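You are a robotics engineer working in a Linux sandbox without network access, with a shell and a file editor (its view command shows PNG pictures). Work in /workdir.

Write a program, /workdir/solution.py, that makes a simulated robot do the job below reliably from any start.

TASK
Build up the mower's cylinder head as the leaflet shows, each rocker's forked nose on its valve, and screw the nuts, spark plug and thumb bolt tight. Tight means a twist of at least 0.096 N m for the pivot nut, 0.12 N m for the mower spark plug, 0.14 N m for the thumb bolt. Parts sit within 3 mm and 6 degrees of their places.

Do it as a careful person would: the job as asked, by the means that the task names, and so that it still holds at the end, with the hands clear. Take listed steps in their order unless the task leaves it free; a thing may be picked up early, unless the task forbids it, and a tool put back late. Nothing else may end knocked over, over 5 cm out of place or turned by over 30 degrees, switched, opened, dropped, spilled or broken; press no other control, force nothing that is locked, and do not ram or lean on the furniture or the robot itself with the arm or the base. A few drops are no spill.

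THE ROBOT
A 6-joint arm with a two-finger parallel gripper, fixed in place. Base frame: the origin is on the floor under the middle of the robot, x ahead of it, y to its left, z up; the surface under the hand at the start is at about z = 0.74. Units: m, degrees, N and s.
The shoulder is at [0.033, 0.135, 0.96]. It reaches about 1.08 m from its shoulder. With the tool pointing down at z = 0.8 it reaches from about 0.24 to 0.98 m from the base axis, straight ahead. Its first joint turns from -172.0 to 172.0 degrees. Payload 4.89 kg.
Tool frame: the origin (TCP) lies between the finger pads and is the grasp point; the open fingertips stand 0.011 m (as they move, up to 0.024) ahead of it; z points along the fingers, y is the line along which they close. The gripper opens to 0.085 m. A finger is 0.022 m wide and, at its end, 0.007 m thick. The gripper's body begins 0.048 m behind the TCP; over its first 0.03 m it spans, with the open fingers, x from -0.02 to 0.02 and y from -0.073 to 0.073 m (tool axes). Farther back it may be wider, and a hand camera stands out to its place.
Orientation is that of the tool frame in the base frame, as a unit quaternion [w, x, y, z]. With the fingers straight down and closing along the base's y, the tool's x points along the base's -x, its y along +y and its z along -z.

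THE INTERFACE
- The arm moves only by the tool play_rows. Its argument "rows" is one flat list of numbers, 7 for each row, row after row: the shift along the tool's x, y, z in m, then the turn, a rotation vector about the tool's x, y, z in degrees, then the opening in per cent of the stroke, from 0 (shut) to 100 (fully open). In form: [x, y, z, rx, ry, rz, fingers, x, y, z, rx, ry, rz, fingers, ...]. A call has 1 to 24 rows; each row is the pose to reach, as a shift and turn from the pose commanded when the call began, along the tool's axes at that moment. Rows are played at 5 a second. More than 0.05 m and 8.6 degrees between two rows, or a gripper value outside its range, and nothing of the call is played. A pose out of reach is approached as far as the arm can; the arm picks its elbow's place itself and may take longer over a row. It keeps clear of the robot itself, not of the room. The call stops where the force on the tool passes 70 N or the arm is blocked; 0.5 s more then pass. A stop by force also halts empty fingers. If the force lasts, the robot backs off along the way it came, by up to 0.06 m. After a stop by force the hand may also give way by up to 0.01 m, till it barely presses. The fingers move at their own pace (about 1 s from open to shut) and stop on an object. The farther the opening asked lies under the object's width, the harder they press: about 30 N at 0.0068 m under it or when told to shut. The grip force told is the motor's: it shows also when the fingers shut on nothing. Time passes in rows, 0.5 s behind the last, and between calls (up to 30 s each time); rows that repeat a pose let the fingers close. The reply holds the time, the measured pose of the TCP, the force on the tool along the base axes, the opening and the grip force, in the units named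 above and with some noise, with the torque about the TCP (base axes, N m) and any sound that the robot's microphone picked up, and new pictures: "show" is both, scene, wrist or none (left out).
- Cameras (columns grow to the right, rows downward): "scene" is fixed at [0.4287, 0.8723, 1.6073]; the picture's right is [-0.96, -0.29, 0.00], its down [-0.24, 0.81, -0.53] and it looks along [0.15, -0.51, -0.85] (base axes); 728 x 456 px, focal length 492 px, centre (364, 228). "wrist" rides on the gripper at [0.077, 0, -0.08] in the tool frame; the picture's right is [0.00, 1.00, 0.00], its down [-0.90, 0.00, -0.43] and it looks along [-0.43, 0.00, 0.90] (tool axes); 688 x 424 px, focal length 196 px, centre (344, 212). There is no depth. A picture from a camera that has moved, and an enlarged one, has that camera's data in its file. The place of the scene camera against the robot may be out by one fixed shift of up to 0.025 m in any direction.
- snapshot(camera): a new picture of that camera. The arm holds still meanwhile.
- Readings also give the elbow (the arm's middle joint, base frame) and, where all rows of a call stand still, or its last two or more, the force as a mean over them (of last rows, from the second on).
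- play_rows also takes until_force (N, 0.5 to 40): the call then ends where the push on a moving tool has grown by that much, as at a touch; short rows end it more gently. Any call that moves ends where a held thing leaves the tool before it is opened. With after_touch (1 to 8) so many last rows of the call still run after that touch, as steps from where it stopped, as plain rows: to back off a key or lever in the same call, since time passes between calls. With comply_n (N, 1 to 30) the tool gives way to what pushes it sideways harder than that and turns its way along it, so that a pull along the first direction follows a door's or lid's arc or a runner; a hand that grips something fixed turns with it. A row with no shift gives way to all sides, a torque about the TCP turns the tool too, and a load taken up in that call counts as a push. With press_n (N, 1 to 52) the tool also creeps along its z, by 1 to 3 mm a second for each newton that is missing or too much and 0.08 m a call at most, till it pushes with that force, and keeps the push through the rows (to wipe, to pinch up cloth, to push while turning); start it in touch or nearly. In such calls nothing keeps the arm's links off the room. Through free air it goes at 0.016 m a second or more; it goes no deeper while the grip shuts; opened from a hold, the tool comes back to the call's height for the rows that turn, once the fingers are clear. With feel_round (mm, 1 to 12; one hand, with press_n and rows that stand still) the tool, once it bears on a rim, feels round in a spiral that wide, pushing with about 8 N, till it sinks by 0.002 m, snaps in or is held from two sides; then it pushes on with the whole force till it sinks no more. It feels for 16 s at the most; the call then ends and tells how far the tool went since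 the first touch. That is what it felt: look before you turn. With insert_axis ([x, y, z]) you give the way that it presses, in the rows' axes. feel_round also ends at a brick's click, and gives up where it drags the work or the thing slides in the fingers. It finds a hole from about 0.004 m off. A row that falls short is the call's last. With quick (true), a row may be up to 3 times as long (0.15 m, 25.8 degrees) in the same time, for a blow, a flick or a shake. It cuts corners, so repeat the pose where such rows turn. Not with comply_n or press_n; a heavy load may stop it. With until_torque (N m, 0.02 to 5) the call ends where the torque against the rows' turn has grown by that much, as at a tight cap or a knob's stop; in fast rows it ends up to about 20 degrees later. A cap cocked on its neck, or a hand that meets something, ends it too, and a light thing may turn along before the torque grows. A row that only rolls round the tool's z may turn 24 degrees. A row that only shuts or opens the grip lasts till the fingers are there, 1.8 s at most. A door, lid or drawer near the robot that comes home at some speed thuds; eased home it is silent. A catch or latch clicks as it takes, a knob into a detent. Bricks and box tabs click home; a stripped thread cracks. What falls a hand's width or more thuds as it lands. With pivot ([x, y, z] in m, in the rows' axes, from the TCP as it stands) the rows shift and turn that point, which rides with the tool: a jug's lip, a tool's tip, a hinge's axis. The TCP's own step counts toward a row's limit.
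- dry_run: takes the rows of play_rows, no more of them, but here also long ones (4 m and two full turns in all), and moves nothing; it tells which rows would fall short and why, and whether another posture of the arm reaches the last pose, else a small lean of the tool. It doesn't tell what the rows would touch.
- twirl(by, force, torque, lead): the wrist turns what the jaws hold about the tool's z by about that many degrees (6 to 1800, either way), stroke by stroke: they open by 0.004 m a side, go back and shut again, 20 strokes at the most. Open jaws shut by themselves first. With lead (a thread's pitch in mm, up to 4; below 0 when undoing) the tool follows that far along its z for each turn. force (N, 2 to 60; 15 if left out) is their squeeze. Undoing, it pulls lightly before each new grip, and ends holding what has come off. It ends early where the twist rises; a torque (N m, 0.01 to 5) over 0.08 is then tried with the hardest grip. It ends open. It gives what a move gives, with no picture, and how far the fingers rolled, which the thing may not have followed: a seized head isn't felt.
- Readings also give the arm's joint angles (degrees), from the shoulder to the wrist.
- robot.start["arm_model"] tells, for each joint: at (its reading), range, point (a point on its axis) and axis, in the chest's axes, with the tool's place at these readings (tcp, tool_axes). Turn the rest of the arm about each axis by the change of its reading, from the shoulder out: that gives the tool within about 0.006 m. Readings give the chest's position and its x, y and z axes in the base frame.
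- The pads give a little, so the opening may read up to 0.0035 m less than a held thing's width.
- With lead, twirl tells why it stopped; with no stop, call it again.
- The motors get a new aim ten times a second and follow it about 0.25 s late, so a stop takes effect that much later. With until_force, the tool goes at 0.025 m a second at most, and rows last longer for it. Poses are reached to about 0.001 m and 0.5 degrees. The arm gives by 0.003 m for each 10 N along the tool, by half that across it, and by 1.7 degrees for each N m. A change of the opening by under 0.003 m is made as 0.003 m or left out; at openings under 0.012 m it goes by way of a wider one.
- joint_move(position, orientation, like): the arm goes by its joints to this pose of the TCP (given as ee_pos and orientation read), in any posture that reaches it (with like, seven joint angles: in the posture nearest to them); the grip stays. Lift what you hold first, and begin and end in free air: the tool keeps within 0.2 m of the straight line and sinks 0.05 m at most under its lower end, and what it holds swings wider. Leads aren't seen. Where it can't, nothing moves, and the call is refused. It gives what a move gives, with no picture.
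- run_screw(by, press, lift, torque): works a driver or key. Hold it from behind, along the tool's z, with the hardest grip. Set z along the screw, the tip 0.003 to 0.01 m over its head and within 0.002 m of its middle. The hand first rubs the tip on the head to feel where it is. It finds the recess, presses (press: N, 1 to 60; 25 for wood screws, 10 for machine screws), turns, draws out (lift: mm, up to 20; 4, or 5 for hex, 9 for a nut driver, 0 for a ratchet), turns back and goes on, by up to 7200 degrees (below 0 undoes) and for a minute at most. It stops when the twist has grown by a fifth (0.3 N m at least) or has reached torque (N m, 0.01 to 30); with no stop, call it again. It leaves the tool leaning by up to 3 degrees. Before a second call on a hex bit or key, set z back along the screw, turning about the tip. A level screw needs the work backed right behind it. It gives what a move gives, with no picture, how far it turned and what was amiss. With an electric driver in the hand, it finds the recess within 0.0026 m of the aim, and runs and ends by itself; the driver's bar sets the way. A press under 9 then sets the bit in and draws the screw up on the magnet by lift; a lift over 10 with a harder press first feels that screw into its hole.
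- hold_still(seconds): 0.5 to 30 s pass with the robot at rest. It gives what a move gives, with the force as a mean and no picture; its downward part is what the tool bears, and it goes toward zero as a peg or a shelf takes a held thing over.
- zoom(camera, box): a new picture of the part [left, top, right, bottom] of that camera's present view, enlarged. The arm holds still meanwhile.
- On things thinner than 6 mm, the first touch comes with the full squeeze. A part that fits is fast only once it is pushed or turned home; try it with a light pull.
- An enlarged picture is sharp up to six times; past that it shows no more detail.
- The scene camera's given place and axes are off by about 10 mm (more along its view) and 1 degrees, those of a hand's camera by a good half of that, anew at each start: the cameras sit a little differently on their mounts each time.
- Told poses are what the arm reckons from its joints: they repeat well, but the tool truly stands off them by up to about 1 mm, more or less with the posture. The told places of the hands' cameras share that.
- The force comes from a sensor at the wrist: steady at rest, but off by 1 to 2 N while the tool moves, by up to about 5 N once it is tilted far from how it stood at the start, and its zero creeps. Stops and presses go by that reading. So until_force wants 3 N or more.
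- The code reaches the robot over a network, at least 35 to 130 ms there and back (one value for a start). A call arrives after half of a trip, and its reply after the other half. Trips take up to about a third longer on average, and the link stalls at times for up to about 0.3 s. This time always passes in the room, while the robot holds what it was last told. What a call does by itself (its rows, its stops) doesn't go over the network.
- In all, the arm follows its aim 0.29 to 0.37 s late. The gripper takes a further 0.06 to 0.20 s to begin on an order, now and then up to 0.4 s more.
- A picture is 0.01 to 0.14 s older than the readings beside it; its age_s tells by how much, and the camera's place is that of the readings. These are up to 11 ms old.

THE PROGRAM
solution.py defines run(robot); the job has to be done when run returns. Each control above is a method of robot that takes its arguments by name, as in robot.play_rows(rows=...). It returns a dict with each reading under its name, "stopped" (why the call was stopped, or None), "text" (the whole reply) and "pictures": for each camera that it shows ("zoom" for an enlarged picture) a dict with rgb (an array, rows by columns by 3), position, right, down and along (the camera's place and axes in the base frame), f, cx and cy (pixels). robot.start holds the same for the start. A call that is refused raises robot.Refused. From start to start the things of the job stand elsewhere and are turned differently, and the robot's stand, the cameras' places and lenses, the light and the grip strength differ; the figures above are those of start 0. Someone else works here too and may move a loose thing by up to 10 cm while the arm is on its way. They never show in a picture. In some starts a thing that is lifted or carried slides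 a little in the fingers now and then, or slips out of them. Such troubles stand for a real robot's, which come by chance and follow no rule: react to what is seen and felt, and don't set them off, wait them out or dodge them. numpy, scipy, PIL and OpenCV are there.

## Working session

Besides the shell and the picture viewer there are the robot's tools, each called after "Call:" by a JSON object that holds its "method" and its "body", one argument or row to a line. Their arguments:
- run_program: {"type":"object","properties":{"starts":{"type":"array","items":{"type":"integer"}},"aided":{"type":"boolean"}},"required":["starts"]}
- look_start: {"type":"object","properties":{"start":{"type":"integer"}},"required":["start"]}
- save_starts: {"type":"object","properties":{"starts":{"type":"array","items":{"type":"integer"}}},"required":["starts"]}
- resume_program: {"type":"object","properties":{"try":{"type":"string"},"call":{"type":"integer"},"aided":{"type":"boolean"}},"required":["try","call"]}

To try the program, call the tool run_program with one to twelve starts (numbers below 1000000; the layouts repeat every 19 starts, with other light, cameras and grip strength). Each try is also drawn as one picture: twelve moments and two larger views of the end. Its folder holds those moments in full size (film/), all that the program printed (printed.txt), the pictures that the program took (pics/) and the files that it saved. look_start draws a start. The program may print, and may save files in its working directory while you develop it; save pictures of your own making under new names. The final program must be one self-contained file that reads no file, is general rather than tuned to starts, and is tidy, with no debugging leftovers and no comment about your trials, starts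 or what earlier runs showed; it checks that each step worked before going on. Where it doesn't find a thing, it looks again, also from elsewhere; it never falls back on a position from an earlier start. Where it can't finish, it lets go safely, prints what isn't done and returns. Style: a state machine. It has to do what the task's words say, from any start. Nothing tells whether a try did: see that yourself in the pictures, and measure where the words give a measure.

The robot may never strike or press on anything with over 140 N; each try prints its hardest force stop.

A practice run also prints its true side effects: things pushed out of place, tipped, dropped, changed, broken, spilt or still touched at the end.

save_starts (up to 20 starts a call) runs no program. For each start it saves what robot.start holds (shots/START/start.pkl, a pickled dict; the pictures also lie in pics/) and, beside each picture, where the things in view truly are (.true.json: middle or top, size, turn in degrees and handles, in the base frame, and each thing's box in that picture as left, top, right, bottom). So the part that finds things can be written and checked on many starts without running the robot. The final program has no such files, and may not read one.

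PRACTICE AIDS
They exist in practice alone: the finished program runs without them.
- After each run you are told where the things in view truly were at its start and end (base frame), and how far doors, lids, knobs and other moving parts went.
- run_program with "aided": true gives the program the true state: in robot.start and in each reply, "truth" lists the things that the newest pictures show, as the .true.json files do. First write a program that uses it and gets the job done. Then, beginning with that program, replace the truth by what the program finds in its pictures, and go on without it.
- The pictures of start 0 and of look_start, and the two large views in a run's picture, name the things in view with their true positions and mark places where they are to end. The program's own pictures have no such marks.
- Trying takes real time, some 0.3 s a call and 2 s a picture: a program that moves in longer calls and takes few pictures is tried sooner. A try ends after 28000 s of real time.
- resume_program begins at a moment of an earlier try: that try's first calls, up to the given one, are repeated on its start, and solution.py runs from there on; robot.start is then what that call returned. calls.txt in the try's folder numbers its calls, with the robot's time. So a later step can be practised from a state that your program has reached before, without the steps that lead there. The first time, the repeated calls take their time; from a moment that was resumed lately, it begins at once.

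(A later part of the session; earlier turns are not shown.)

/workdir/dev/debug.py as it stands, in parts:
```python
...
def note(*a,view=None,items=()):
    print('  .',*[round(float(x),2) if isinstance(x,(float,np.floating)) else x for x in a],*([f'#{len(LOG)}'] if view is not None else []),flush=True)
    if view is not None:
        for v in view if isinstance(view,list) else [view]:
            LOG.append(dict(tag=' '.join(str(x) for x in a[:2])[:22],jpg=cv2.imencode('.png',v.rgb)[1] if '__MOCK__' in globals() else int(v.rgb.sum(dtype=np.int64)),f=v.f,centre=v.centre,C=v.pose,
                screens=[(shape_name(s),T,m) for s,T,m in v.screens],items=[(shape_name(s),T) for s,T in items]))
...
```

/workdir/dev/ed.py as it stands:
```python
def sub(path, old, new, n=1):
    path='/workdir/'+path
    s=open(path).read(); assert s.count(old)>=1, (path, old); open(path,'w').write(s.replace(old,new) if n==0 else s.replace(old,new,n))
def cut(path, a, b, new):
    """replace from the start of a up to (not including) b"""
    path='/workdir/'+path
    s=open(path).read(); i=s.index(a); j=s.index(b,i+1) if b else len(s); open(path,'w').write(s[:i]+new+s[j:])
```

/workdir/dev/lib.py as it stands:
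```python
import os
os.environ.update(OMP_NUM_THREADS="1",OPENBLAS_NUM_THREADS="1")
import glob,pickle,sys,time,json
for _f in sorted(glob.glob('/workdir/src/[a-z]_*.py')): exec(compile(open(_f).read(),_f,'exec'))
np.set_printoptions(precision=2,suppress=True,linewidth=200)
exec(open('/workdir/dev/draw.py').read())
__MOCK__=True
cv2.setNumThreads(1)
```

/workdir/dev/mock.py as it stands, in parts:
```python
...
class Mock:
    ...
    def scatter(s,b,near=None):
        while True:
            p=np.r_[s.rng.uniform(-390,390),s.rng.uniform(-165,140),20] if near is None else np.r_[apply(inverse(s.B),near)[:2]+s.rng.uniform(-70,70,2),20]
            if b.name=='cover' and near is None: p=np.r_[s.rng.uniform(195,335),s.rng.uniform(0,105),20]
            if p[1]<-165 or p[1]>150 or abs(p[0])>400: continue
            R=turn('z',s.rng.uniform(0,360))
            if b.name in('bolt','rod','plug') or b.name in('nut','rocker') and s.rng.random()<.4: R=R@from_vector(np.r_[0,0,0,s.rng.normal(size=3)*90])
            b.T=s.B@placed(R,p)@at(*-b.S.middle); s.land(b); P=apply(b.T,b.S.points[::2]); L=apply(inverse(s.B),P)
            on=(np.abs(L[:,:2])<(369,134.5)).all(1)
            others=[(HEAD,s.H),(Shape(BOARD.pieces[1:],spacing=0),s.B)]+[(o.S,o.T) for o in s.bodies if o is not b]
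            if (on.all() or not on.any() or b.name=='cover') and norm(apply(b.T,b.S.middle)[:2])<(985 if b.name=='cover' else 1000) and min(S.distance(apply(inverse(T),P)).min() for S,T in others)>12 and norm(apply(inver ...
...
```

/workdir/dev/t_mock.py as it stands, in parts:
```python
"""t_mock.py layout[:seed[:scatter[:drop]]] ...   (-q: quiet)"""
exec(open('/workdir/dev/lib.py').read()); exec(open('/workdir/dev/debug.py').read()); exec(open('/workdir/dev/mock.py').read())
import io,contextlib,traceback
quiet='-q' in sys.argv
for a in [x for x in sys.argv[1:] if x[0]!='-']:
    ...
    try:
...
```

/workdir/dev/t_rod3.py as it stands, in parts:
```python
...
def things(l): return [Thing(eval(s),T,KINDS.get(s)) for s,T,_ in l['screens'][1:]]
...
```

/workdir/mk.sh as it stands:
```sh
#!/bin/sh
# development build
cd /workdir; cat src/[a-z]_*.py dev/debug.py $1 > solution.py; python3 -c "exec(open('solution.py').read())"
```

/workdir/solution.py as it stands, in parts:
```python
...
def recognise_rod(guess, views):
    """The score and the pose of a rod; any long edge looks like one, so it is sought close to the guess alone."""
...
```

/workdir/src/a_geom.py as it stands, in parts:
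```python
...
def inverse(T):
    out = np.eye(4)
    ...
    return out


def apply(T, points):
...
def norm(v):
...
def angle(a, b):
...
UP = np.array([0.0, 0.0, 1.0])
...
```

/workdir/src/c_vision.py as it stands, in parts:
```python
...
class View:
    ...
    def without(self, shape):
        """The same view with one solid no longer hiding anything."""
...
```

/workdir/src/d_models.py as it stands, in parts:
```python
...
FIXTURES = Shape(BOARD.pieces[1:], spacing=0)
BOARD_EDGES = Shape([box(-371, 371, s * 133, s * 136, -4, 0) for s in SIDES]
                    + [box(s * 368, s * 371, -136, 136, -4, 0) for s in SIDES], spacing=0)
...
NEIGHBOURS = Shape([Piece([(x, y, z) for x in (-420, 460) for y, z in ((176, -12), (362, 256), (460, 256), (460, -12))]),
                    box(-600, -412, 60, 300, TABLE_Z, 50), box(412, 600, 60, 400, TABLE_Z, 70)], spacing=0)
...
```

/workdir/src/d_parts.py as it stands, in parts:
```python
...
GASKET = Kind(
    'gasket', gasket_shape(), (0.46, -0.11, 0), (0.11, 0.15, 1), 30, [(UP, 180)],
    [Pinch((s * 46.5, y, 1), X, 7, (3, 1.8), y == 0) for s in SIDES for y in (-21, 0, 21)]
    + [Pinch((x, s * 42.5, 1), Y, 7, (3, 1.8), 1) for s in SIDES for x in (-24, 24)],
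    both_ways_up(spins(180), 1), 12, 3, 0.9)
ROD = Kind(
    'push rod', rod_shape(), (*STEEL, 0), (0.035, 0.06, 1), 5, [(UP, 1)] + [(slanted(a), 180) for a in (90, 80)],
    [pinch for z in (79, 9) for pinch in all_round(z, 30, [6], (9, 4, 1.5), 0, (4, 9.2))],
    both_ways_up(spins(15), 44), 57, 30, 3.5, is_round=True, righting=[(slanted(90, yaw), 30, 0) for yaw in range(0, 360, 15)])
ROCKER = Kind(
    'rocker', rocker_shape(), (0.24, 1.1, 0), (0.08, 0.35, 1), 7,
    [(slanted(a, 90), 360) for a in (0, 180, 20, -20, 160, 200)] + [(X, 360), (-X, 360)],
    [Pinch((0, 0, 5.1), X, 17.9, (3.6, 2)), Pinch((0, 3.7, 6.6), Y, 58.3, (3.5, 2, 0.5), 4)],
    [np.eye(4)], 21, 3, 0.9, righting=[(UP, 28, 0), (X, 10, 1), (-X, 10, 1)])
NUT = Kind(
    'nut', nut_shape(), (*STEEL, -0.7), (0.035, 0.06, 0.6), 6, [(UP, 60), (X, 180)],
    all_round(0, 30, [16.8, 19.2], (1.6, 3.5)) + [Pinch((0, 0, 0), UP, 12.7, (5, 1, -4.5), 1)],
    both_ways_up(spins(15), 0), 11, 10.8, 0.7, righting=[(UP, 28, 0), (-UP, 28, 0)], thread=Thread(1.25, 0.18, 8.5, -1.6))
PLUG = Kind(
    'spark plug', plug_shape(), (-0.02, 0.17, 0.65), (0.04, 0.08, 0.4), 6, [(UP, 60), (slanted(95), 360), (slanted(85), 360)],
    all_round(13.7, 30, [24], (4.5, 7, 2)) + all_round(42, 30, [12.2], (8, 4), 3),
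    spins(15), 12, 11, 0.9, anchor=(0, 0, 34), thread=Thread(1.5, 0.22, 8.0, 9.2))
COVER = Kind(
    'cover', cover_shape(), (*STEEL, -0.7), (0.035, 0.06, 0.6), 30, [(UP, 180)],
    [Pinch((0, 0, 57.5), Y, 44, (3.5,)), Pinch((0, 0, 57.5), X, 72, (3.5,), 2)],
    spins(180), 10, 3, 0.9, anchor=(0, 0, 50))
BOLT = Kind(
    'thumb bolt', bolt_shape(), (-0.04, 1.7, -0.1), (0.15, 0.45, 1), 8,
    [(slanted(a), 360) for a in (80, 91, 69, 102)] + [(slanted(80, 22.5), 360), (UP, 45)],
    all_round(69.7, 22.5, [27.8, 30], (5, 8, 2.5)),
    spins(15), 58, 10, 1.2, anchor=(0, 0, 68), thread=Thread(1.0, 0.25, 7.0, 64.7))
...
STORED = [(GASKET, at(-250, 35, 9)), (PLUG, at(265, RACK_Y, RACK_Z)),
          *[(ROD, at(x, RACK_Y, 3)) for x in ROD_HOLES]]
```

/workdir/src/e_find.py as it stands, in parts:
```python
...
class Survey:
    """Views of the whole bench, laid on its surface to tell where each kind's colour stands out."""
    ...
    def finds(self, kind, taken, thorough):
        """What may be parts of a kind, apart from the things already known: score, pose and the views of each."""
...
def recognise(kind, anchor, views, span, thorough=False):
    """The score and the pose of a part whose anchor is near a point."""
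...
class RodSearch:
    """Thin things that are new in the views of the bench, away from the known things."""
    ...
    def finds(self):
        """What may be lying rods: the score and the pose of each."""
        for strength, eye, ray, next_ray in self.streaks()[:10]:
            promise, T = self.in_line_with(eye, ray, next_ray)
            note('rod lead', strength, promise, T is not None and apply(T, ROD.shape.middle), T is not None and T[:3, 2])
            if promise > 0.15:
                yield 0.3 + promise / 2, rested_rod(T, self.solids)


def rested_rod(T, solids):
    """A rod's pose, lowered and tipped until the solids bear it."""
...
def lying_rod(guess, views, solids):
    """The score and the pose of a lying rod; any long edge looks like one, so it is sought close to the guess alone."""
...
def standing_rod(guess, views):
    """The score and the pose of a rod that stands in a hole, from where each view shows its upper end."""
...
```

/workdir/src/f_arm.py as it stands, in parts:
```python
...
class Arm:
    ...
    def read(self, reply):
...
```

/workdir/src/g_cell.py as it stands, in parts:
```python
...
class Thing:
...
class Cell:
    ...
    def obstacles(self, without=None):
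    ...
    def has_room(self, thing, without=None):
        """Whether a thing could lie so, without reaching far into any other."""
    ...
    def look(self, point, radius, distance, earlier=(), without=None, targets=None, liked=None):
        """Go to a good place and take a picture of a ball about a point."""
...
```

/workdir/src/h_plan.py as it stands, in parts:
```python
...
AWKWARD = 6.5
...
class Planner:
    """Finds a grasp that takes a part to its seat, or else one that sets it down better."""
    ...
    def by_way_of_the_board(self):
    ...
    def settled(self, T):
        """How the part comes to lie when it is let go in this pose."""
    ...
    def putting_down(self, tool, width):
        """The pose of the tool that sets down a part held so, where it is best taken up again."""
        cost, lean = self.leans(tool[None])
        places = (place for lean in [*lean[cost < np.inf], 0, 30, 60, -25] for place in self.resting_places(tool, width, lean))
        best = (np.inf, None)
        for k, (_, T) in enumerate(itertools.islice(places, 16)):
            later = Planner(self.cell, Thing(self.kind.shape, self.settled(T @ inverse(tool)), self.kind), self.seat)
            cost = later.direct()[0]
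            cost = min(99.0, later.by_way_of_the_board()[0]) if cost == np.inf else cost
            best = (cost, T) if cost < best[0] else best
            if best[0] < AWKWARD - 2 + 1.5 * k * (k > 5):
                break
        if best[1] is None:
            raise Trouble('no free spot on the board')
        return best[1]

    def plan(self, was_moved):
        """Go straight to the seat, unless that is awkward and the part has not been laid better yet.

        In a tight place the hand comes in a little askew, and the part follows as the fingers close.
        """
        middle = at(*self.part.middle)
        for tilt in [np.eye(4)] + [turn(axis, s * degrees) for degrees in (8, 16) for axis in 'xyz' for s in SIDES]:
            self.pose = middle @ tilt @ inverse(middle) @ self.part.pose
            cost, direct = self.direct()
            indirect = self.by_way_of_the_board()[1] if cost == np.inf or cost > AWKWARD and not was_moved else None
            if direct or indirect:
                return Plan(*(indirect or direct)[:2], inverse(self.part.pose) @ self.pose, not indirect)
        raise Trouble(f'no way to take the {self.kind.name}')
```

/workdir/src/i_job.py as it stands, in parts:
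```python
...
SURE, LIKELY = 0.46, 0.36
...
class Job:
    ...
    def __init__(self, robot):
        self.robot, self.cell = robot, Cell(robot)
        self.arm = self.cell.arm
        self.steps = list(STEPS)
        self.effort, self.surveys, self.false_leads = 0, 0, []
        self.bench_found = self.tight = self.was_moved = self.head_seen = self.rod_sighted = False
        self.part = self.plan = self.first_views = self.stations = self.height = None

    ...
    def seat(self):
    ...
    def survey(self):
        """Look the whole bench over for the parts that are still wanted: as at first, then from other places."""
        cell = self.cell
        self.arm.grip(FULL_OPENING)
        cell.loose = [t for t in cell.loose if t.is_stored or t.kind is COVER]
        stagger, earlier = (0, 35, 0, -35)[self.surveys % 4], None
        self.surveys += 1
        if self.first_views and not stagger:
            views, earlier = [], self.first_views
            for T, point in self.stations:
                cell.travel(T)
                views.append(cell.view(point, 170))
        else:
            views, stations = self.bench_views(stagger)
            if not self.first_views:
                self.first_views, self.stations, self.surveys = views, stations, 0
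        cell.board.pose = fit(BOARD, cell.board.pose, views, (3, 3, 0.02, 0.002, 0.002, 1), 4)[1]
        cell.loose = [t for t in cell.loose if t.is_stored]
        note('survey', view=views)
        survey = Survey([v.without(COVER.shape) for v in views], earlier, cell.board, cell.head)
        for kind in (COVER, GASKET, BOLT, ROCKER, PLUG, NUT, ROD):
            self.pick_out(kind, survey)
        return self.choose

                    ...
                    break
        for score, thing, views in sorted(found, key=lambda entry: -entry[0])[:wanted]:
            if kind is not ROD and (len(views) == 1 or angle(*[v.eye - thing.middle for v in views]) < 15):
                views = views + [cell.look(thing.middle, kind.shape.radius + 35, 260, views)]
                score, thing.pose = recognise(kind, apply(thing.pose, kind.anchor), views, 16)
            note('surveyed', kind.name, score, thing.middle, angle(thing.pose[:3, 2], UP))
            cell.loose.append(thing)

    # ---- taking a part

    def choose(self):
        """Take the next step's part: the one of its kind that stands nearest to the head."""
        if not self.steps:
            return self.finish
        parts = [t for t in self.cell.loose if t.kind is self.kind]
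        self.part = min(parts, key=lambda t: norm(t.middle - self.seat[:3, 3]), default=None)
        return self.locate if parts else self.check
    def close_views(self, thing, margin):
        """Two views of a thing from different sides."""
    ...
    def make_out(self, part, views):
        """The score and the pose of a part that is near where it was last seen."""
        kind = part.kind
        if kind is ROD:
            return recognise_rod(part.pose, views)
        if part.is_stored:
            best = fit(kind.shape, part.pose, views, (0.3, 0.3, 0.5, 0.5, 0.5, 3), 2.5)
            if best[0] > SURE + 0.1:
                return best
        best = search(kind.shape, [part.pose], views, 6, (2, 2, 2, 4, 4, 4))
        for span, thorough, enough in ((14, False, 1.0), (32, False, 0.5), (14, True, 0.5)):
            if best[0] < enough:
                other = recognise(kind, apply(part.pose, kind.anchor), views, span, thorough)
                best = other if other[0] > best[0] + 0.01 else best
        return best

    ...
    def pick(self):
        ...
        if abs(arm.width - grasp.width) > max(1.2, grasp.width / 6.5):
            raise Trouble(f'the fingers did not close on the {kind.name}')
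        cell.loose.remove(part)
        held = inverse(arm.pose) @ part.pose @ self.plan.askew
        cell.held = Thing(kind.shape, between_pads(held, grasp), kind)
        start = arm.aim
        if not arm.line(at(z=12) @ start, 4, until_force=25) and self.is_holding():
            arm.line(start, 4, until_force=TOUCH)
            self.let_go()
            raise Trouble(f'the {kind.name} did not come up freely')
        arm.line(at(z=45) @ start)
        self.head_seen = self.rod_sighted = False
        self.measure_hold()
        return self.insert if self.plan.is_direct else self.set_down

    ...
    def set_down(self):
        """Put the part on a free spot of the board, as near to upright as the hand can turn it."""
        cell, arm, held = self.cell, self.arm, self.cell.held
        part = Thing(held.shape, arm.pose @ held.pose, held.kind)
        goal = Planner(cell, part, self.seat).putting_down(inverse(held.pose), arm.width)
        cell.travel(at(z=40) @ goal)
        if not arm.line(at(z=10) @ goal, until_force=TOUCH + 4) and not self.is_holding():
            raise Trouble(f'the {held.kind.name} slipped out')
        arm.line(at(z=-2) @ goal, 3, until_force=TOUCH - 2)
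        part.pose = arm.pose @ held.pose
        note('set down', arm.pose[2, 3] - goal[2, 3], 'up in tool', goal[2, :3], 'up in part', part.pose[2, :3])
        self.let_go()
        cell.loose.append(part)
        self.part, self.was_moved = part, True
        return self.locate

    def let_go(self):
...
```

View /workdir/v/a.png

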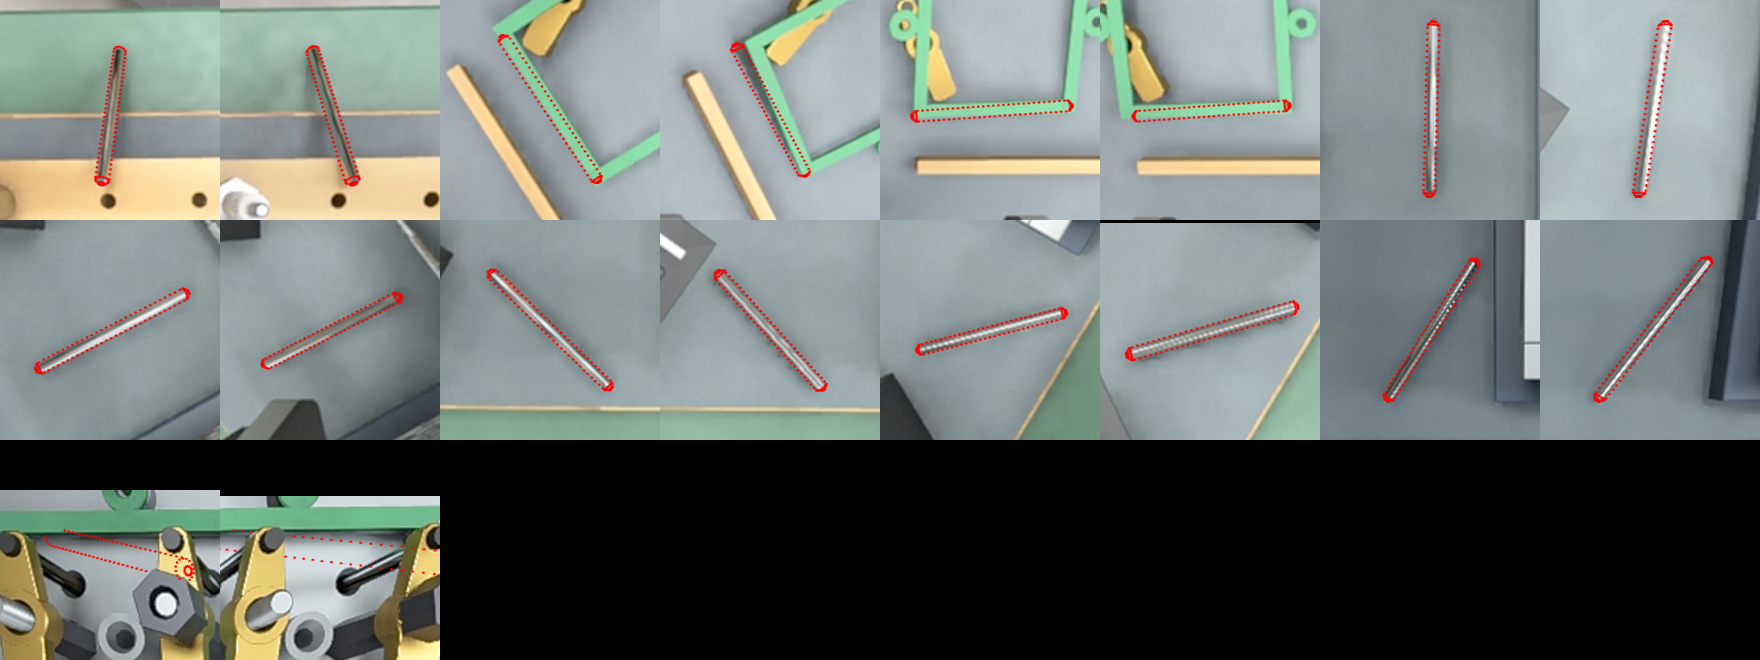

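```bash
cd /workdir && cat > /tmp/e.py <<'EOF'
exec(open('/workdir/dev/ed.py').read())
sub('src/e_find.py','''            if promise > 0.15:
                yield 0.3 + promise / 2, rested_rod(T, self.solids)''','''            if promise > 0.35:
                yield promise, rested_rod(T, self.solids)''')
sub('src/i_job.py',"self.part = self.plan = self.first_views = self.stations = self.height = None","self.part = self.plan = self.first_views = self.first_things = self.stations = self.height = None")
cut('src/i_job.py',"        survey = Survey([v.without(COVER.shape)","    # ---- taking a part",'''        self.look_in_store()
        survey = Survey([v.without(COVER.shape) for v in views], cell.board, cell.head)
        for kind in (COVER, GASKET, BOLT, ROCKER, PLUG, NUT):
            self.pick_out(kind, survey)
        self.first_things = self.first_things or [copy.copy(t) for t in cell.loose]
        self.pick_out_rods(views, earlier)
        return self.choose

    def missing(self, kind):
        return sum(k is kind for k, _ in self.steps) - sum(t.kind is kind for t in self.cell.loose)

    def doubt(self, thing):
        """What speaks against a find where a closer look has found nothing before."""
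        return 0.1 * sum(kind is thing.kind and norm(thing.middle - point) < 12 for kind, point in self.false_leads)

    def look_in_store(self):
        """See whether a missing part has dropped back into its holder."""
        cell = self.cell
        for kind, T in STORED:
            part = Thing(kind.shape, cell.board.pose @ T, kind, is_stored=True)
            if self.missing(kind) > 0 and all(norm(t.middle - part.middle) > 12 for t in cell.loose):
                score, T = self.make_out(part, self.close_views(part, 16))
                note('in store', kind.name, score, apply(T, kind.shape.middle) - part.middle)
                if score > SURE and norm(apply(T, kind.shape.middle) - part.middle) < 8:
                    cell.loose.append(part)

    def pick_out(self, kind, survey):
        """Add the likeliest parts of a kind to the loose things."""
        cell, wanted, found = self.cell, self.missing(kind), []
        for thorough in (False, True):
            if sum(entry[0] > 0.54 for entry in found) >= wanted or thorough and kind in (COVER, GASKET):
                break
            for score, T, views in survey.finds(kind, cell.loose, thorough):
                thing = Thing(kind.shape, T, kind)
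                score -= self.doubt(thing)
                if score > LIKELY and cell.has_room(thing):
                    found.append((score - 0.1 * (len(views) == 1), thing, views))
                    found = [a for a in found if not any(b[0] > a[0] and norm(a[1].middle - b[1].middle) < 12 for b in found)]
                if sum(entry[0] > 0.66 for entry in found) >= wanted:
                    break
        for score, thing, views in sorted(found, key=lambda entry: -entry[0])[:wanted]:
            if len(views) == 1 or angle(*[v.eye - thing.middle for v in views]) < 15:
                views = views + [cell.look(thing.middle, kind.shape.radius + 35, 260, views)]
                score, thing.pose = recognise(kind, apply(thing.pose, kind.anchor), views, 16)
            note('surveyed', kind.name, score, thing.middle, angle(thing.pose[:3, 2], UP))
            cell.loose.append(thing)

    def pick_out_rods(self, views, earlier):
        """Add the rods that lie about to the loose things."""
        cell = self.cell
        fixed = [cell.head] + [Thing(shape, cell.board.pose) for shape in (FIXTURES, BOARD_EDGES, NEIGHBOURS)]
        for _ in range(self.missing(ROD)):
            known = cell.things()[2:] + (self.first_things if earlier else fixed)
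            rods = RodSearch(views, earlier or [None] * len(views), cell.board, known, cell.obstacles())
            found = [(promise, Thing(ROD.shape, T, ROD)) for promise, T in rods.finds()]
            promise, rod = max(((promise - 2 * self.doubt(rod), rod) for promise, rod in found), key=lambda entry: entry[0], default=(0, None))
            if promise > 0.4:
                note('surveyed rod', promise, rod.middle, angle(rod.pose[:3, 2], UP))
                cell.loose.append(rod)

''')
sub('src/i_job.py','''            return recognise_rod(part.pose, views)
''','''            is_standing = part.pose[2, 2] > 0.98
            return standing_rod(part.pose, views) if is_standing else lying_rod(part.pose, views, self.cell.obstacles(part))
''')
sub('src/i_job.py','''        goal = Planner(cell, part, self.seat).putting_down(inverse(held.pose), arm.width)
''','''        planner = Planner(cell, part, self.seat)
        goal = planner.putting_down(inverse(held.pose), arm.width)
''')
sub('src/i_job.py','''        part.pose = arm.pose @ held.pose
        note('set down',''','''        part.pose = planner.settled(arm.pose @ held.pose)
        note('set down',''')
sub('src/i_job.py','''        self.let_go()
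        return self.survey

    def finish''','''        over_seat = cell.held is not None and norm(self.arm.aim[:2, 3] - self.seat[:2, 3]) < 90
        self.let_go()
        self.part = None
        return self.check if over_seat else self.survey

    def finish''')
sub('src/h_plan.py',"cost = min(99.0, later.by_way_of_the_board()[0]) if cost == np.inf else cost","cost = min(99.0, 12 + later.by_way_of_the_board()[0]) if cost == np.inf else cost")
sub('src/h_plan.py','''            indirect = self.by_way_of_the_board()[1] if cost == np.inf or cost > AWKWARD and not was_moved else None
''','''            is_awkward = cost > AWKWARD + 4 * (self.kind is ROD) and not was_moved
            indirect = self.by_way_of_the_board()[1] if cost == np.inf or is_awkward else None
''')
EOF
python3 /tmp/e.py; sh mk.sh; grep -A8 "choose\] thumb" runs/013_start6[1-5]/notes.txt | grep plan | cut -c1-150
(python3 dev/t_mock.py 2:1:0:0.004 5:2:0:0.004 10:3:0:0.004 -q > /tmp/m1.txt 2>&1 &  python3 dev/t_mock.py 0:4:0:0.004 1:5:0:0.004 12:6:0:0.004 -q > /tmp/m2.txt 2>&1; wait); cat /tmp/m1.txt /tmp/m2.txt | cut -c1-420
```

```text
runs/013_start61/notes.txt-  . plan True opening 41.8 up in tool [ 0.68 -0.   -0.73] penalty 1.0 askew [0. 0. 0.]
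runs/013_start62/notes.txt-  . plan True opening 44 up in tool [ 0.07  0.64 -0.77] penalty 3.9 askew [0. 0. 0.]
runs/013_start63/notes.txt-  . plan False opening 34.8 up in tool [ 0.89  0.   -0.46] penalty 1.4 askew [0. 0. 0.]
runs/013_start64/notes.txt-  . plan False opening 41.8 up in tool [ 0.03  0.   -1.  ] penalty 0.0 askew [0. 0. 0.]
runs/013_start65/notes.txt-  . plan True opening 41.8 up in tool [ 0.77  0.   -0.64] penalty 0.0 askew [0. 0. 0.]
Still running in the background as job /tmp/bash_jobs.1000/50b3970b2679 (pid 5925).
```

```bash
cd /workdir; cat /tmp/m1.txt /tmp/m2.txt | cut -c1-420; ps aux | grep t_mock | head
```

```text
agent     6258  0.0  0.0   4320  2676 ?        S    01:44   0:00 grep t_mock
```

```bash
cd /workdir && kill 5938 5939; sed -i "s/^import io,contextlib,traceback/import io,contextlib,traceback,faulthandler,signal; faulthandler.register(signal.SIGUSR1)/" dev/t_mock.py; (timeout 400 python3 dev/t_mock.py 2:1:0:0.004 > /tmp/m1.txt 2>&1 & timeout 400 python3 dev/t_mock.py 0:4:0:0.004 > /tmp/m2.txt 2>&1; wait); for f in /tmp/m1.txt /tmp/m2.txt; do grep -v -E "truth|hold|head|lowered|now at|last look|gripped" $f | cut -c1-150 | tail -45; echo ======; done
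```

```text
  . calibration 0.03 5 [ 1.05  3.27  1.54 -0.52  0.36  0.17] #0
[survey] gasket
  . survey #1
  . surveyed cover 0.54 [296.93  40.03  31.97] 0.02
  . surveyed thumb bolt 0.61 [ 386.96 -124.15    9.01] 80.08
  . surveyed rocker 0.82 [-364.94 -117.06    5.9 ] 1.04
  . surveyed rocker 0.8 [ -16.97 -152.92    5.91] 0.62
  . surveyed nut 0.82 [-249.96 -117.09    6.13] 0.55
  . surveyed nut 0.77 [142.01 -13.98   6.16] 0.55
[choose] gasket
  . located gasket 0.85 [-267.99    9.03    9.97] 0.07 #9
  . plan True opening 21 up in tool [-0.26  0.   -0.97] penalty 0.7 askew [0. 0. 0.]
  . check gasket 0.78 [ 0.03  0.09 -0.05 -0.03  0.3   0.  ] -0.05 #16
done: gasket
[choose] push rod
  . located push rod 0.41 [ 147.04 -114.5    47.05] 2.69 #18
  . plan True opening 20 up in tool [ 0.05 -0.   -1.  ] penalty 0.0 askew [0. 0. 0.]
  . check push rod 0.43 [ 0.01 -0.04  0.   -0.15 -0.03 -0.02] 0.0 #25
done: push rod
[choose] push rod
  . located push rod 0.44 [ 192.05 -114.49   47.05] 2.68 #27
  . plan True opening 20 up in tool [ 0.05 -0.   -1.  ] penalty 0.0 askew [0. 0. 0.]
  . check push rod 0.43 [-0.   -0.    0.   -0.01  0.01 -0.02] 0.0 #34
done: push rod
[choose] rocker
  . located rocker 0.83 [ -17.04 -153.01    6.04] 0.13 #36
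  . plan True opening 31.9 up in tool [ 0.  0. -1.] penalty 0.0 askew [0. 0. 0.]
  . check rocker 0.83 [-0.02  0.28  0.02  0.23 -0.02 -0.02] 0.02 #43
done: rocker
[choose] rocker
  . located rocker 0.84 [-364.99 -117.      6.03] 0.09 #45
  . plan True opening 31.9 up in tool [-0.  0. -1.] penalty 0.0 askew [0. 0. 0.]
======
   [mock] COLLISION bolt-board -2.0
   [mock] COLLISION bolt-board -2.0
   [mock] COLLISION bolt-board -2.0
   [mock] COLLISION bolt-board -2.0
   [mock] COLLISION bolt-board -2.0
   [mock] COLLISION bolt-board -2.0
   [mock] COLLISION bolt-board -2.0
   [mock] COLLISION bolt-board -2.0
   [mock] COLLISION bolt-board -2.0
   [mock] COLLISION bolt-board -2.0
   [mock] COLLISION bolt-board -2.0
   [mock] COLLISION bolt-board -2.0
   [mock] COLLISION bolt-board -2.0
   [mock] COLLISION bolt-board -2.0
   [mock] COLLISION bolt-board -2.0
   [mock] COLLISION bolt-board -2.0
   [mock] COLLISION bolt-board -2.0
   [mock] COLLISION bolt-board -2.0
   [mock] COLLISION bolt-board -2.0
   [mock] COLLISION bolt-board -2.0
   [mock] COLLISION bolt-board -2.0
   [mock] COLLISION bolt-board -2.0
   [mock] COLLISION bolt-board -2.0
   [mock] COLLISION bolt-board -2.0
   [mock] COLLISION bolt-board -2.0
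   [mock] COLLISION bolt-board -2.0
   [mock] COLLISION bolt-board -2.0
   [mock] COLLISION bolt-board -2.0
   [mock] COLLISION bolt-board -2.0
   [mock] COLLISION bolt-board -2.0
   [mock] COLLISION bolt-board -2.0
   [mock] bolt SLIPPED OUT
  ! t 1016.6000000000157 the held thing left the tool {}
set_down: the arm was stopped on its way
[recover] thumb bolt
[survey] thumb bolt
  . survey #102
  . surveyed thumb bolt 0.65 [188.67 -35.01   9.47] 80.36
[choose] thumb bolt
  . located thumb bolt 0.67 [188.93 -34.99   9.53] 80.82 #110
  . plan False opening 34.8 up in tool [ 0.63 -0.   -0.78] penalty 1.4 askew [0. 0. 0.]
  . set down -0.08 up in tool [ 0.61  0.   -0.79] up in part [ 0.99 -0.    0.17]
   [mock] bolt set down, fell 0.4 up [0.7  0.7  0.17]
  . located thumb bolt 0.68 [204.11  23.77   9.24] 80.33 #114
  . plan True opening 41.8 up in tool [ 0.85  0.   -0.53] penalty 0.0 askew [0. 0. 0.]
======
```

```bash
cd /workdir; tail -8 /tmp/m1.txt | cut -c1-200; echo; grep -v -E "truth|hold|head|lowered|now at|last look|gripped" /tmp/m2.txt | uniq | cut -c1-150 | sed -n '/choose\] thumb/,$p' | head -40; grep -c . /tmp/m2.txt; grep -E "SLIPPED|^done" /tmp/m2.txt | tr '\n' ' '; nproc; uptime
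```

```text
  . check rocker 0.83 [-0.02  0.28  0.02  0.23 -0.02 -0.02] 0.02 #43
done: rocker
[choose] rocker
  . located rocker 0.84 [-364.99 -117.      6.03] 0.09 #45
  . plan True opening 31.9 up in tool [-0.  0. -1.] penalty 0.0 askew [0. 0. 0.]
  . last look 0.87 [-0.01 -0.05  0.   -0.    0.   -0.01] #47
  . gripped 17.21 17.9 short 0.26
  . hold 0.84 [-0.1   0.08 -0.07] [ 0.08  0.02 -0.05] 0.84 [-0.17  0.21 -0.07] [ 0.24  0.02 -0.23] #48

[choose] thumb bolt
  . located thumb bolt 0.75 [ 163.09 -139.07    3.29] 92.11 #98
  . plan False opening 41.8 up in tool [-0.04 -0.   -1.  ] penalty 1.4 askew [0. 0. 0.]
   [mock] COLLISION bolt-board -2.0
   [mock] bolt SLIPPED OUT
  ! t 1016.6000000000157 the held thing left the tool {}
set_down: the arm was stopped on its way
[recover] thumb bolt
[survey] thumb bolt
  . survey #102
  . surveyed thumb bolt 0.65 [188.67 -35.01   9.47] 80.36
[choose] thumb bolt
  . located thumb bolt 0.67 [188.93 -34.99   9.53] 80.82 #110
  . plan False opening 34.8 up in tool [ 0.63 -0.   -0.78] penalty 1.4 askew [0. 0. 0.]
  . set down -0.08 up in tool [ 0.61  0.   -0.79] up in part [ 0.99 -0.    0.17]
   [mock] bolt set down, fell 0.4 up [0.7  0.7  0.17]
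  . located thumb bolt 0.68 [204.11  23.77   9.24] 80.33 #114
  . plan True opening 41.8 up in tool [ 0.85  0.   -0.53] penalty 0.0 askew [0. 0. 0.]
206
done: gasket done: push rod done: push rod done: rocker done: rocker done: nut done: nut done: spark plug done: cover    [mock] bolt SLIPPED OUT 2
 01:51:40 up  8:05,  0 users,  load average: 1.69, 1.93, 1.74
```

```bash
cd /workdir && (python3 dev/t_mock.py 2:1:0:0.004 > /tmp/m1.txt 2>&1 & P=$!; python3 dev/t_mock.py 0:4:0:0.004 > /tmp/m2.txt 2>&1 & Q=$!; sleep 150; kill -USR1 $P; sleep 1; kill $P; sleep 60; kill -USR1 $Q; sleep 1; kill $Q); tail -14 /tmp/m1.txt | cut -c1-200;  tail -14 /tmp/m2.txt | cut -c1-200
```

```text
  . gripped 17.21 17.9 short 0.26
  . hold 0.84 [-0.1   0.08 -0.07] [ 0.08  0.02 -0.05] 0.84 [-0.17  0.21 -0.07] [ 0.24  0.02 -0.23] #48
Current thread 0x00007f23266cc780 (most recent call first):
  File "<string>", line 56 in settle_dir
  File "<string>", line 97 in land
  File "<string>", line 91 in scatter
  File "<string>", line 173 in play_rows
  File "/workdir/src/f_arm.py", line 61 in play
  File "/workdir/src/g_cell.py", line 132 in travel
  File "/workdir/src/i_job.py", line 434 in insert
  File "<string>", line 53 in g
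  File "/workdir/src/i_job.py", line 61 in run
  File "<string>", line 64 in run
  File "/workdir/dev/t_mock.py", line 9 in <module>
  . last look 0.71 [ 0.01 -0.08  0.02 -0.08  0.   -0.01] #116
  . gripped 27.84 27.8 short 0.0
  . hold 0.72 [ 0.01 -0.05  0.06] [ 0.02 -0.03 -0.05] 0.72 [ 0.03 -0.06  0.11] [ 0.05 -0.03 -0.1 ] #117
Current thread 0x00007ff4760a5780 (most recent call first):
  File "/workdir/src/a_geom.py", line 48 in apply
  File "<string>", line 91 in scatter
  File "<string>", line 173 in play_rows
  File "/workdir/src/f_arm.py", line 61 in play
  File "/workdir/src/g_cell.py", line 132 in travel
  File "/workdir/src/i_job.py", line 434 in insert
  File "<string>", line 53 in g
  File "/workdir/src/i_job.py", line 61 in run
  File "<string>", line 64 in run
  File "/workdir/dev/t_mock.py", line 9 in <module>
```

```bash
cd /workdir && python3 - <<'EOF'
exec(open('/workdir/dev/ed.py').read())
sub('dev/mock.py','''        while True:
            p=np.r_[s.rng.uniform(-390''','''        for tries in itertools.count():
            p=np.r_[s.rng.uniform(-390''')
sub('dev/mock.py','s.rng.uniform(-70,70,2)','s.rng.uniform(-1,1,2)*(70+3*tries)')
EOF
cat > dev/pm.sh <<'EOF'
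#!/bin/sh
# pm.sh spec... : mocks, two at a time, each with a time limit
cd /workdir; printf '%s\n' "$@" | xargs -P2 -I{} sh -c 'timeout 420 python3 dev/t_mock.py {} -q 2>&1 | cut -c1-520 | tail -6 || echo {} TIMEOUT'
EOF
sh dev/pm.sh 2:1:0:0.005 0:4:0:0.005 5:2:0:0.005 1:5:0:0.005 10:3:0:0.005 12:6:0:0.005
```

```text
0:4:0:0.005 ok [] 104s calls 376 pics 131 ['set_down: the arm was stopped on its way'] ['COLLISION bolt-board -2.0', 'bolt SLIPPED OUT']
2:1:0:0.005 ok [] 157s calls 392 pics 150 ['insert: the arm was stopped on its way', 'pick: the nut slipped out', 'pick: the cover slipped out'] ['cover SLIPPED OUT', 'nut SLIPPED OUT', 'rod SLIPPED OUT', 'touch hand-board']
5:2:0:0.005 ok [] 134s calls 368 pics 156 ['insert: the thumb bolt slipped out', 'set_down: the arm was stopped on its way'] ['bolt SLIPPED OUT']
1:5:0:0.005 ok [] 159s calls 505 pics 187 ['insert: the push rod slipped out', 'insert: the push rod slipped out', 'insert: the arm was stopped on its way', 'set_down: the thumb bolt slipped out'] ['bolt SLIPPED OUT', 'nut SLIPPED OUT', 'rod SLIPPED OUT', 'touch hand-board', 'touch hand-table']
Still running in the background as job /tmp/bash_jobs.1000/670a200e920e (pid 6357).
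```

```bash
cd /workdir && tail -2 /tmp/bash_jobs.1000/670a200e920e/stdout; sh mk.sh; cat dev/n.sh
```

```text
5:2:0:0.005 ok [] 134s calls 368 pics 156 ['insert: the thumb bolt slipped out', 'set_down: the arm was stopped on its way'] ['bolt SLIPPED OUT']
1:5:0:0.005 ok [] 159s calls 505 pics 187 ['insert: the push rod slipped out', 'insert: the push rod slipped out', 'insert: the arm was stopped on its way', 'set_down: the thumb bolt slipped out'] ['bolt SLIPPED OUT', 'nut SLIPPED OUT', 'rod SLIPPED OUT', 'touch hand-board', 'touch hand-table']
#!/bin/sh
# n.sh run from-pattern [count] [extra exclusion]
awk -v pat="$2" '$0~pat{p=1} p' /workdir/runs/$1/notes.txt | grep -v "still moving\|surveyed\|force on the tool changed${4:+\\|$4}" | sed "s/'stopped': //; s/the twist at the wrist rose to the //; s/  */ /g; s/-0\. /0 /g; s/\[ /[/g" | cut -c1-170 | head -${3:-40}
```

Call:
{"method": "run_program", "body": {
  "starts": [57,58,66,59,60,67,68,69],
  "aided": true
}}

```text
start 57: the program ran to its end; ended at 1441 s after 551 calls; force stops 0; side effects: none; picture: runs/014_start57/film.png
truly, at the start (base frame, m): cover gasket middle [0.677, 0.6, 0.762], turned -90.0 degrees; push rod middle [0.554, 0.185, 0.799], turned -90.0 degrees; rocker arm middle [0.613, 0.696, 0.758], turned -14.0 degrees; push rod middle [0.554, 0.139, 0.799], turned -90.0 degrees; rocker arm middle [0.512, 0.339, 0.758], turned 90.0 degrees; valve cover middle [0.638, 0.07, 0.784], turned -174.0 degrees; pivot nut middle [0.537, 0.474, 0.758], turned -68.0 degrees; pivot nut middle [0.79, 0.387, 0.748], turned -6.0 degrees; mower spark plug middle [0.552, 0.085, 0.806], turned -90.0 degrees; thumb bolt middle [0.509, 0.191, 0.755], turned 129.0 degrees; mower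 cylinder head middle [0.677, 0.342, 0.815], turned -90.0 degrees; engine board middle [0.642, 0.35, 0.761], turned -90.0 degrees
truly, at the end (base frame, m): cover gasket middle [0.677, 0.37, 0.837], turned -90.0 degrees; valve cover middle [0.677, 0.37, 0.87], turned 90.0 degrees; mower spark plug middle [0.677, 0.282, 0.855], turned 60.0 degrees; thumb bolt middle [0.677, 0.37, 0.882], turned -169.0 degrees; mower cylinder head middle [0.677, 0.343, 0.815], turned -90.0 degrees; engine board middle [0.642, 0.35, 0.761], turned -90.0 degrees; engine leaflet middle [0.951, 0.342, 0.873], turned -99.0 degrees
pick: the fingers did not close on the nut

start 58: the program ran to its end; ended at 1542 s after 630 calls; force stops 0; side effects: none; picture: runs/014_start58/film.png
truly, at the start (base frame, m): cover gasket middle [0.677, 0.45, 0.762], turned -90.0 degrees; push rod middle [0.554, 0.035, 0.799], turned -90.0 degrees; rocker arm middle [0.554, 0.531, 0.758], turned -41.0 degrees; push rod middle [0.554, -0.011, 0.799], turned -90.0 degrees; rocker arm middle [0.484, 0.359, 0.745], turned 179.0 degrees; valve cover middle [0.705, -0.097, 0.784], turned 57.0 degrees; pivot nut middle [0.49, 0.202, 0.748], turned -24.0 degrees; pivot nut middle [0.787, 0.325, 0.748], turned 90.0 degrees; mower spark plug middle [0.552, -0.065, 0.806], turned -90.0 degrees; thumb bolt middle [0.631, 0.037, 0.761], turned 15.0 degrees
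truly, at the end (base frame, m): cover gasket middle [0.677, 0.22, 0.837], turned 90.0 degrees; valve cover middle [0.678, 0.22, 0.87], turned -90.0 degrees; mower spark plug middle [0.677, 0.132, 0.855], turned 0.0 degrees; thumb bolt middle [0.677, 0.22, 0.882], turned 71.0 degrees; mower cylinder head middle [0.677, 0.192, 0.815], turned -90.0 degrees; engine board middle [0.642, 0.2, 0.761], turned -90.0 degrees; engine leaflet middle [0.918, 0.273, 0.873], turned -90.0 degrees
pick: the rocker slipped out

start 66: the program ran to its end; ended at 1296 s after 442 calls; force stops 0; side effects: none; picture: runs/014_start66/film.png
truly, at the start (base frame, m): cover gasket middle [0.627, 0.55, 0.762], turned -90.0 degrees; push rod middle [0.504, 0.135, 0.799], turned -90.0 degrees; rocker arm middle [0.62, 0.656, 0.758], turned -103.0 degrees; push rod middle [0.504, 0.089, 0.799], turned -90.0 degrees; rocker arm middle [0.522, 0.477, 0.758], turned -65.0 degrees; valve cover middle [0.633, 0.091, 0.784], turned -122.0 degrees; pivot nut middle [0.492, 0.36, 0.758], turned -166.0 degrees; pivot nut middle [0.505, 0.656, 0.758], turned 103.0 degrees; mower spark plug middle [0.502, 0.035, 0.806], turned -90.0 degrees; thumb bolt middle [0.47, 0.25, 0.755], turned 116.0 degrees; mower cylinder head middle [0.627, 0.292, 0.815], turned -90.0 degrees; engine board middle [0.592, 0.3, 0.761], turned -90.0 degrees
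truly, at the end (base frame, m): cover gasket middle [0.627, 0.32, 0.837], turned 90.0 degrees; valve cover middle [0.627, 0.32, 0.87], turned 90.0 degrees; mower spark plug middle [0.627, 0.232, 0.855], turned 60.0 degrees; thumb bolt middle [0.627, 0.32, 0.882], turned -110.0 degrees; mower cylinder head middle [0.627, 0.292, 0.815], turned -90.0 degrees; engine leaflet middle [0.872, 0.281, 0.873], turned -84.0 degrees; engine board middle [0.592, 0.3, 0.761], turned -90.0 degrees

start 59: the program ran to its end; ended at 1328 s after 483 calls; force stops 0; side effects: none; picture: runs/014_start59/film.png
truly, at the start (base frame, m): cover gasket middle [0.627, 0.4, 0.762], turned -90.0 degrees; push rod middle [0.504, -0.015, 0.799], turned -90.0 degrees; rocker arm middle [0.501, 0.497, 0.758], turned 162.0 degrees; push rod middle [0.504, -0.061, 0.799], turned -90.0 degrees; rocker arm middle [0.465, 0.149, 0.758], turned -52.0 degrees; valve cover middle [0.658, -0.165, 0.784], turned -161.0 degrees; pivot nut middle [0.501, 0.382, 0.758], turned -71.0 degrees; pivot nut middle [0.604, -0.01, 0.758], turned 114.0 degrees; mower spark plug middle [0.502, -0.115, 0.806], turned -90.0 degrees; thumb bolt middle [0.494, -0.255, 0.749], turned -98.0 degrees; mower cylinder head middle [0.627, 0.142, 0.815], turned -90.0 degrees; engine board middle [0.592, 0.15, 0.761], turned -90.0 degrees; engine leaflet middle [0.869, 0.048, 0.873], turned -88.0 degrees
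truly, at the end (base frame, m): cover gasket middle [0.627, 0.171, 0.837], turned 90.0 degrees; valve cover middle [0.627, 0.17, 0.87], turned 90.0 degrees; mower spark plug middle [0.627, 0.082, 0.855], turned 0.0 degrees; thumb bolt middle [0.627, 0.17, 0.882], turned 82.0 degrees; mower cylinder head middle [0.627, 0.143, 0.815], turned -90.0 degrees; engine board middle [0.592, 0.15, 0.761], turned -90.0 degrees; engine leaflet middle [0.869, 0.048, 0.873], turned -88.0 degrees

start 60: the program ran to its end; ended at 1297 s after 465 calls; force stops 0; side effects: none; picture: runs/014_start60/film.png
truly, at the start (base frame, m): cover gasket middle [0.514, 0.514, 0.762], turned -45.0 degrees; push rod middle [0.721, 0.133, 0.799], turned -45.0 degrees; rocker arm middle [0.403, 0.586, 0.752], turned 179.0 degrees; push rod middle [0.753, 0.101, 0.799], turned -45.0 degrees; rocker arm middle [0.65, 0.502, 0.758], turned 34.0 degrees; valve cover middle [0.971, 0.159, 0.784], turned 121.0 degrees; pivot nut middle [0.337, 0.455, 0.758], turned -74.0 degrees; pivot nut middle [0.761, 0.201, 0.758], turned 78.0 degrees; mower spark plug middle [0.79, 0.062, 0.806], turned -45.0 degrees; thumb bolt middle [0.875, -0.015, 0.754], turned -11.0 degrees; mower cylinder head middle [0.696, 0.332, 0.815], turned -45.0 degrees
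truly, at the end (base frame, m): cover gasket middle [0.677, 0.352, 0.837], turned 135.0 degrees; valve cover middle [0.677, 0.352, 0.87], turned -45.0 degrees; mower spark plug middle [0.739, 0.289, 0.855], turned 75.0 degrees; thumb bolt middle [0.677, 0.352, 0.882], turned -53.0 degrees; mower cylinder head middle [0.696, 0.332, 0.815], turned -45.0 degrees; engine board middle [0.666, 0.313, 0.761], turned -45.0 degrees; engine leaflet middle [0.816, 0.541, 0.873], turned -47.0 degrees

start 67: the program ran to its end; ended at 1523 s after 577 calls; force stops 0; side effects: none; picture: runs/014_start67/film.png
truly, at the start (base frame, m): cover gasket middle [0.677, 0.45, 0.762], turned -90.0 degrees; push rod middle [0.554, 0.035, 0.799], turned -90.0 degrees; rocker arm middle [0.52, 0.248, 0.758], turned 170.0 degrees; push rod middle [0.554, -0.011, 0.799], turned -90.0 degrees; rocker arm middle [0.509, 0.562, 0.758], turned 162.0 degrees; valve cover middle [0.723, -0.097, 0.784], turned 122.0 degrees; pivot nut middle [0.574, 0.246, 0.758], turned 177.0 degrees; pivot nut middle [0.497, 0.335, 0.746], turned 97.0 degrees; mower spark plug middle [0.552, -0.065, 0.806], turned -90.0 degrees; thumb bolt middle [0.519, -0.141, 0.76], turned -174.0 degrees; mower cylinder head middle [0.677, 0.192, 0.815], turned -90.0 degrees; engine board middle [0.642, 0.2, 0.761], turned -90.0 degrees
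truly, at the end (base frame, m): cover gasket middle [0.676, 0.22, 0.837], turned -90.0 degrees; valve cover middle [0.677, 0.22, 0.87], turned 90.0 degrees; mower spark plug middle [0.677, 0.132, 0.855], turned 0.0 degrees; thumb bolt middle [0.677, 0.22, 0.882], turned 24.0 degrees; mower cylinder head middle [0.677, 0.192, 0.815], turned -90.0 degrees; engine leaflet middle [0.937, 0.264, 0.873], turned -80.0 degrees; engine board middle [0.642, 0.2, 0.761], turned -90.0 degrees
insert: the arm was stopped on its way
insert: the arm was stopped on its way

start 68: the program ran to its end; ended at 1372 s after 490 calls; force stops 0; side effects: none; picture: runs/014_start68/film.png
truly, at the start (base frame, m): cover gasket middle [0.777, 0.55, 0.762], turned -90.0 degrees; push rod middle [0.654, 0.135, 0.799], turned -90.0 degrees; rocker arm middle [0.612, 0.641, 0.758], turned -97.0 degrees; push rod middle [0.654, 0.089, 0.799], turned -90.0 degrees; rocker arm middle [0.595, 0.315, 0.752], turned -91.0 degrees; valve cover middle [0.757, -0.017, 0.784], turned -8.0 degrees; pivot nut middle [0.636, 0.391, 0.758], turned 135.0 degrees; pivot nut middle [0.615, 0.275, 0.758], turned 125.0 degrees; mower spark plug middle [0.652, 0.035, 0.806], turned -90.0 degrees; thumb bolt middle [0.652, 0.194, 0.762], turned -77.0 degrees; mower cylinder head middle [0.777, 0.292, 0.815], turned -90.0 degrees; engine board middle [0.742, 0.3, 0.761], turned -90.0 degrees
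truly, at the end (base frame, m): cover gasket middle [0.777, 0.32, 0.837], turned -90.0 degrees; valve cover middle [0.777, 0.321, 0.87], turned 90.0 degrees; mower spark plug middle [0.777, 0.232, 0.855], turned 75.0 degrees; thumb bolt middle [0.777, 0.32, 0.882], turned 70.0 degrees; mower cylinder head middle [0.777, 0.292, 0.815], turned -90.0 degrees; engine leaflet middle [1.03, 0.289, 0.873], turned -92.0 degrees; engine board middle [0.742, 0.3, 0.761], turned -90.0 degrees
insert: the arm was stopped on its way
insert: the cover slipped out

start 69: the program ran to its end; ended at 1965 s after 820 calls; force stops 0; side effects: none; picture: runs/014_start69/film.png
truly, at the start (base frame, m): cover gasket middle [0.677, 0.5, 0.762], turned -90.0 degrees; push rod middle [0.554, 0.085, 0.799], turned -90.0 degrees; rocker arm middle [0.558, 0.536, 0.758], turned -85.0 degrees; push rod middle [0.554, 0.039, 0.799], turned -90.0 degrees; rocker arm middle [0.543, 0.454, 0.758], turned -178.0 degrees; valve cover middle [0.729, -0.045, 0.784], turned -100.0 degrees; pivot nut middle [0.5, 0.454, 0.748], turned 9.0 degrees; pivot nut middle [0.678, 0.575, 0.758], turned 53.0 degrees; mower spark plug middle [0.552, -0.015, 0.806], turned -90.0 degrees; thumb bolt middle [0.481, -0.153, 0.749], turned -176.0 degrees
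truly, at the end (base frame, m): cover gasket middle [0.677, 0.27, 0.837], turned -90.0 degrees; valve cover middle [0.677, 0.27, 0.87], turned 90.0 degrees; mower spark plug middle [0.677, 0.182, 0.855], turned 40.0 degrees; thumb bolt middle [0.589, -0.308, 0.749], turned -55.0 degrees; mower cylinder head middle [0.677, 0.243, 0.815], turned -90.0 degrees; engine board middle [0.642, 0.25, 0.761], turned -90.0 degrees; engine leaflet middle [0.949, 0.222, 0.873], turned -87.0 degrees
set_down: the arm was stopped on its way
not done: thumb bolt
```

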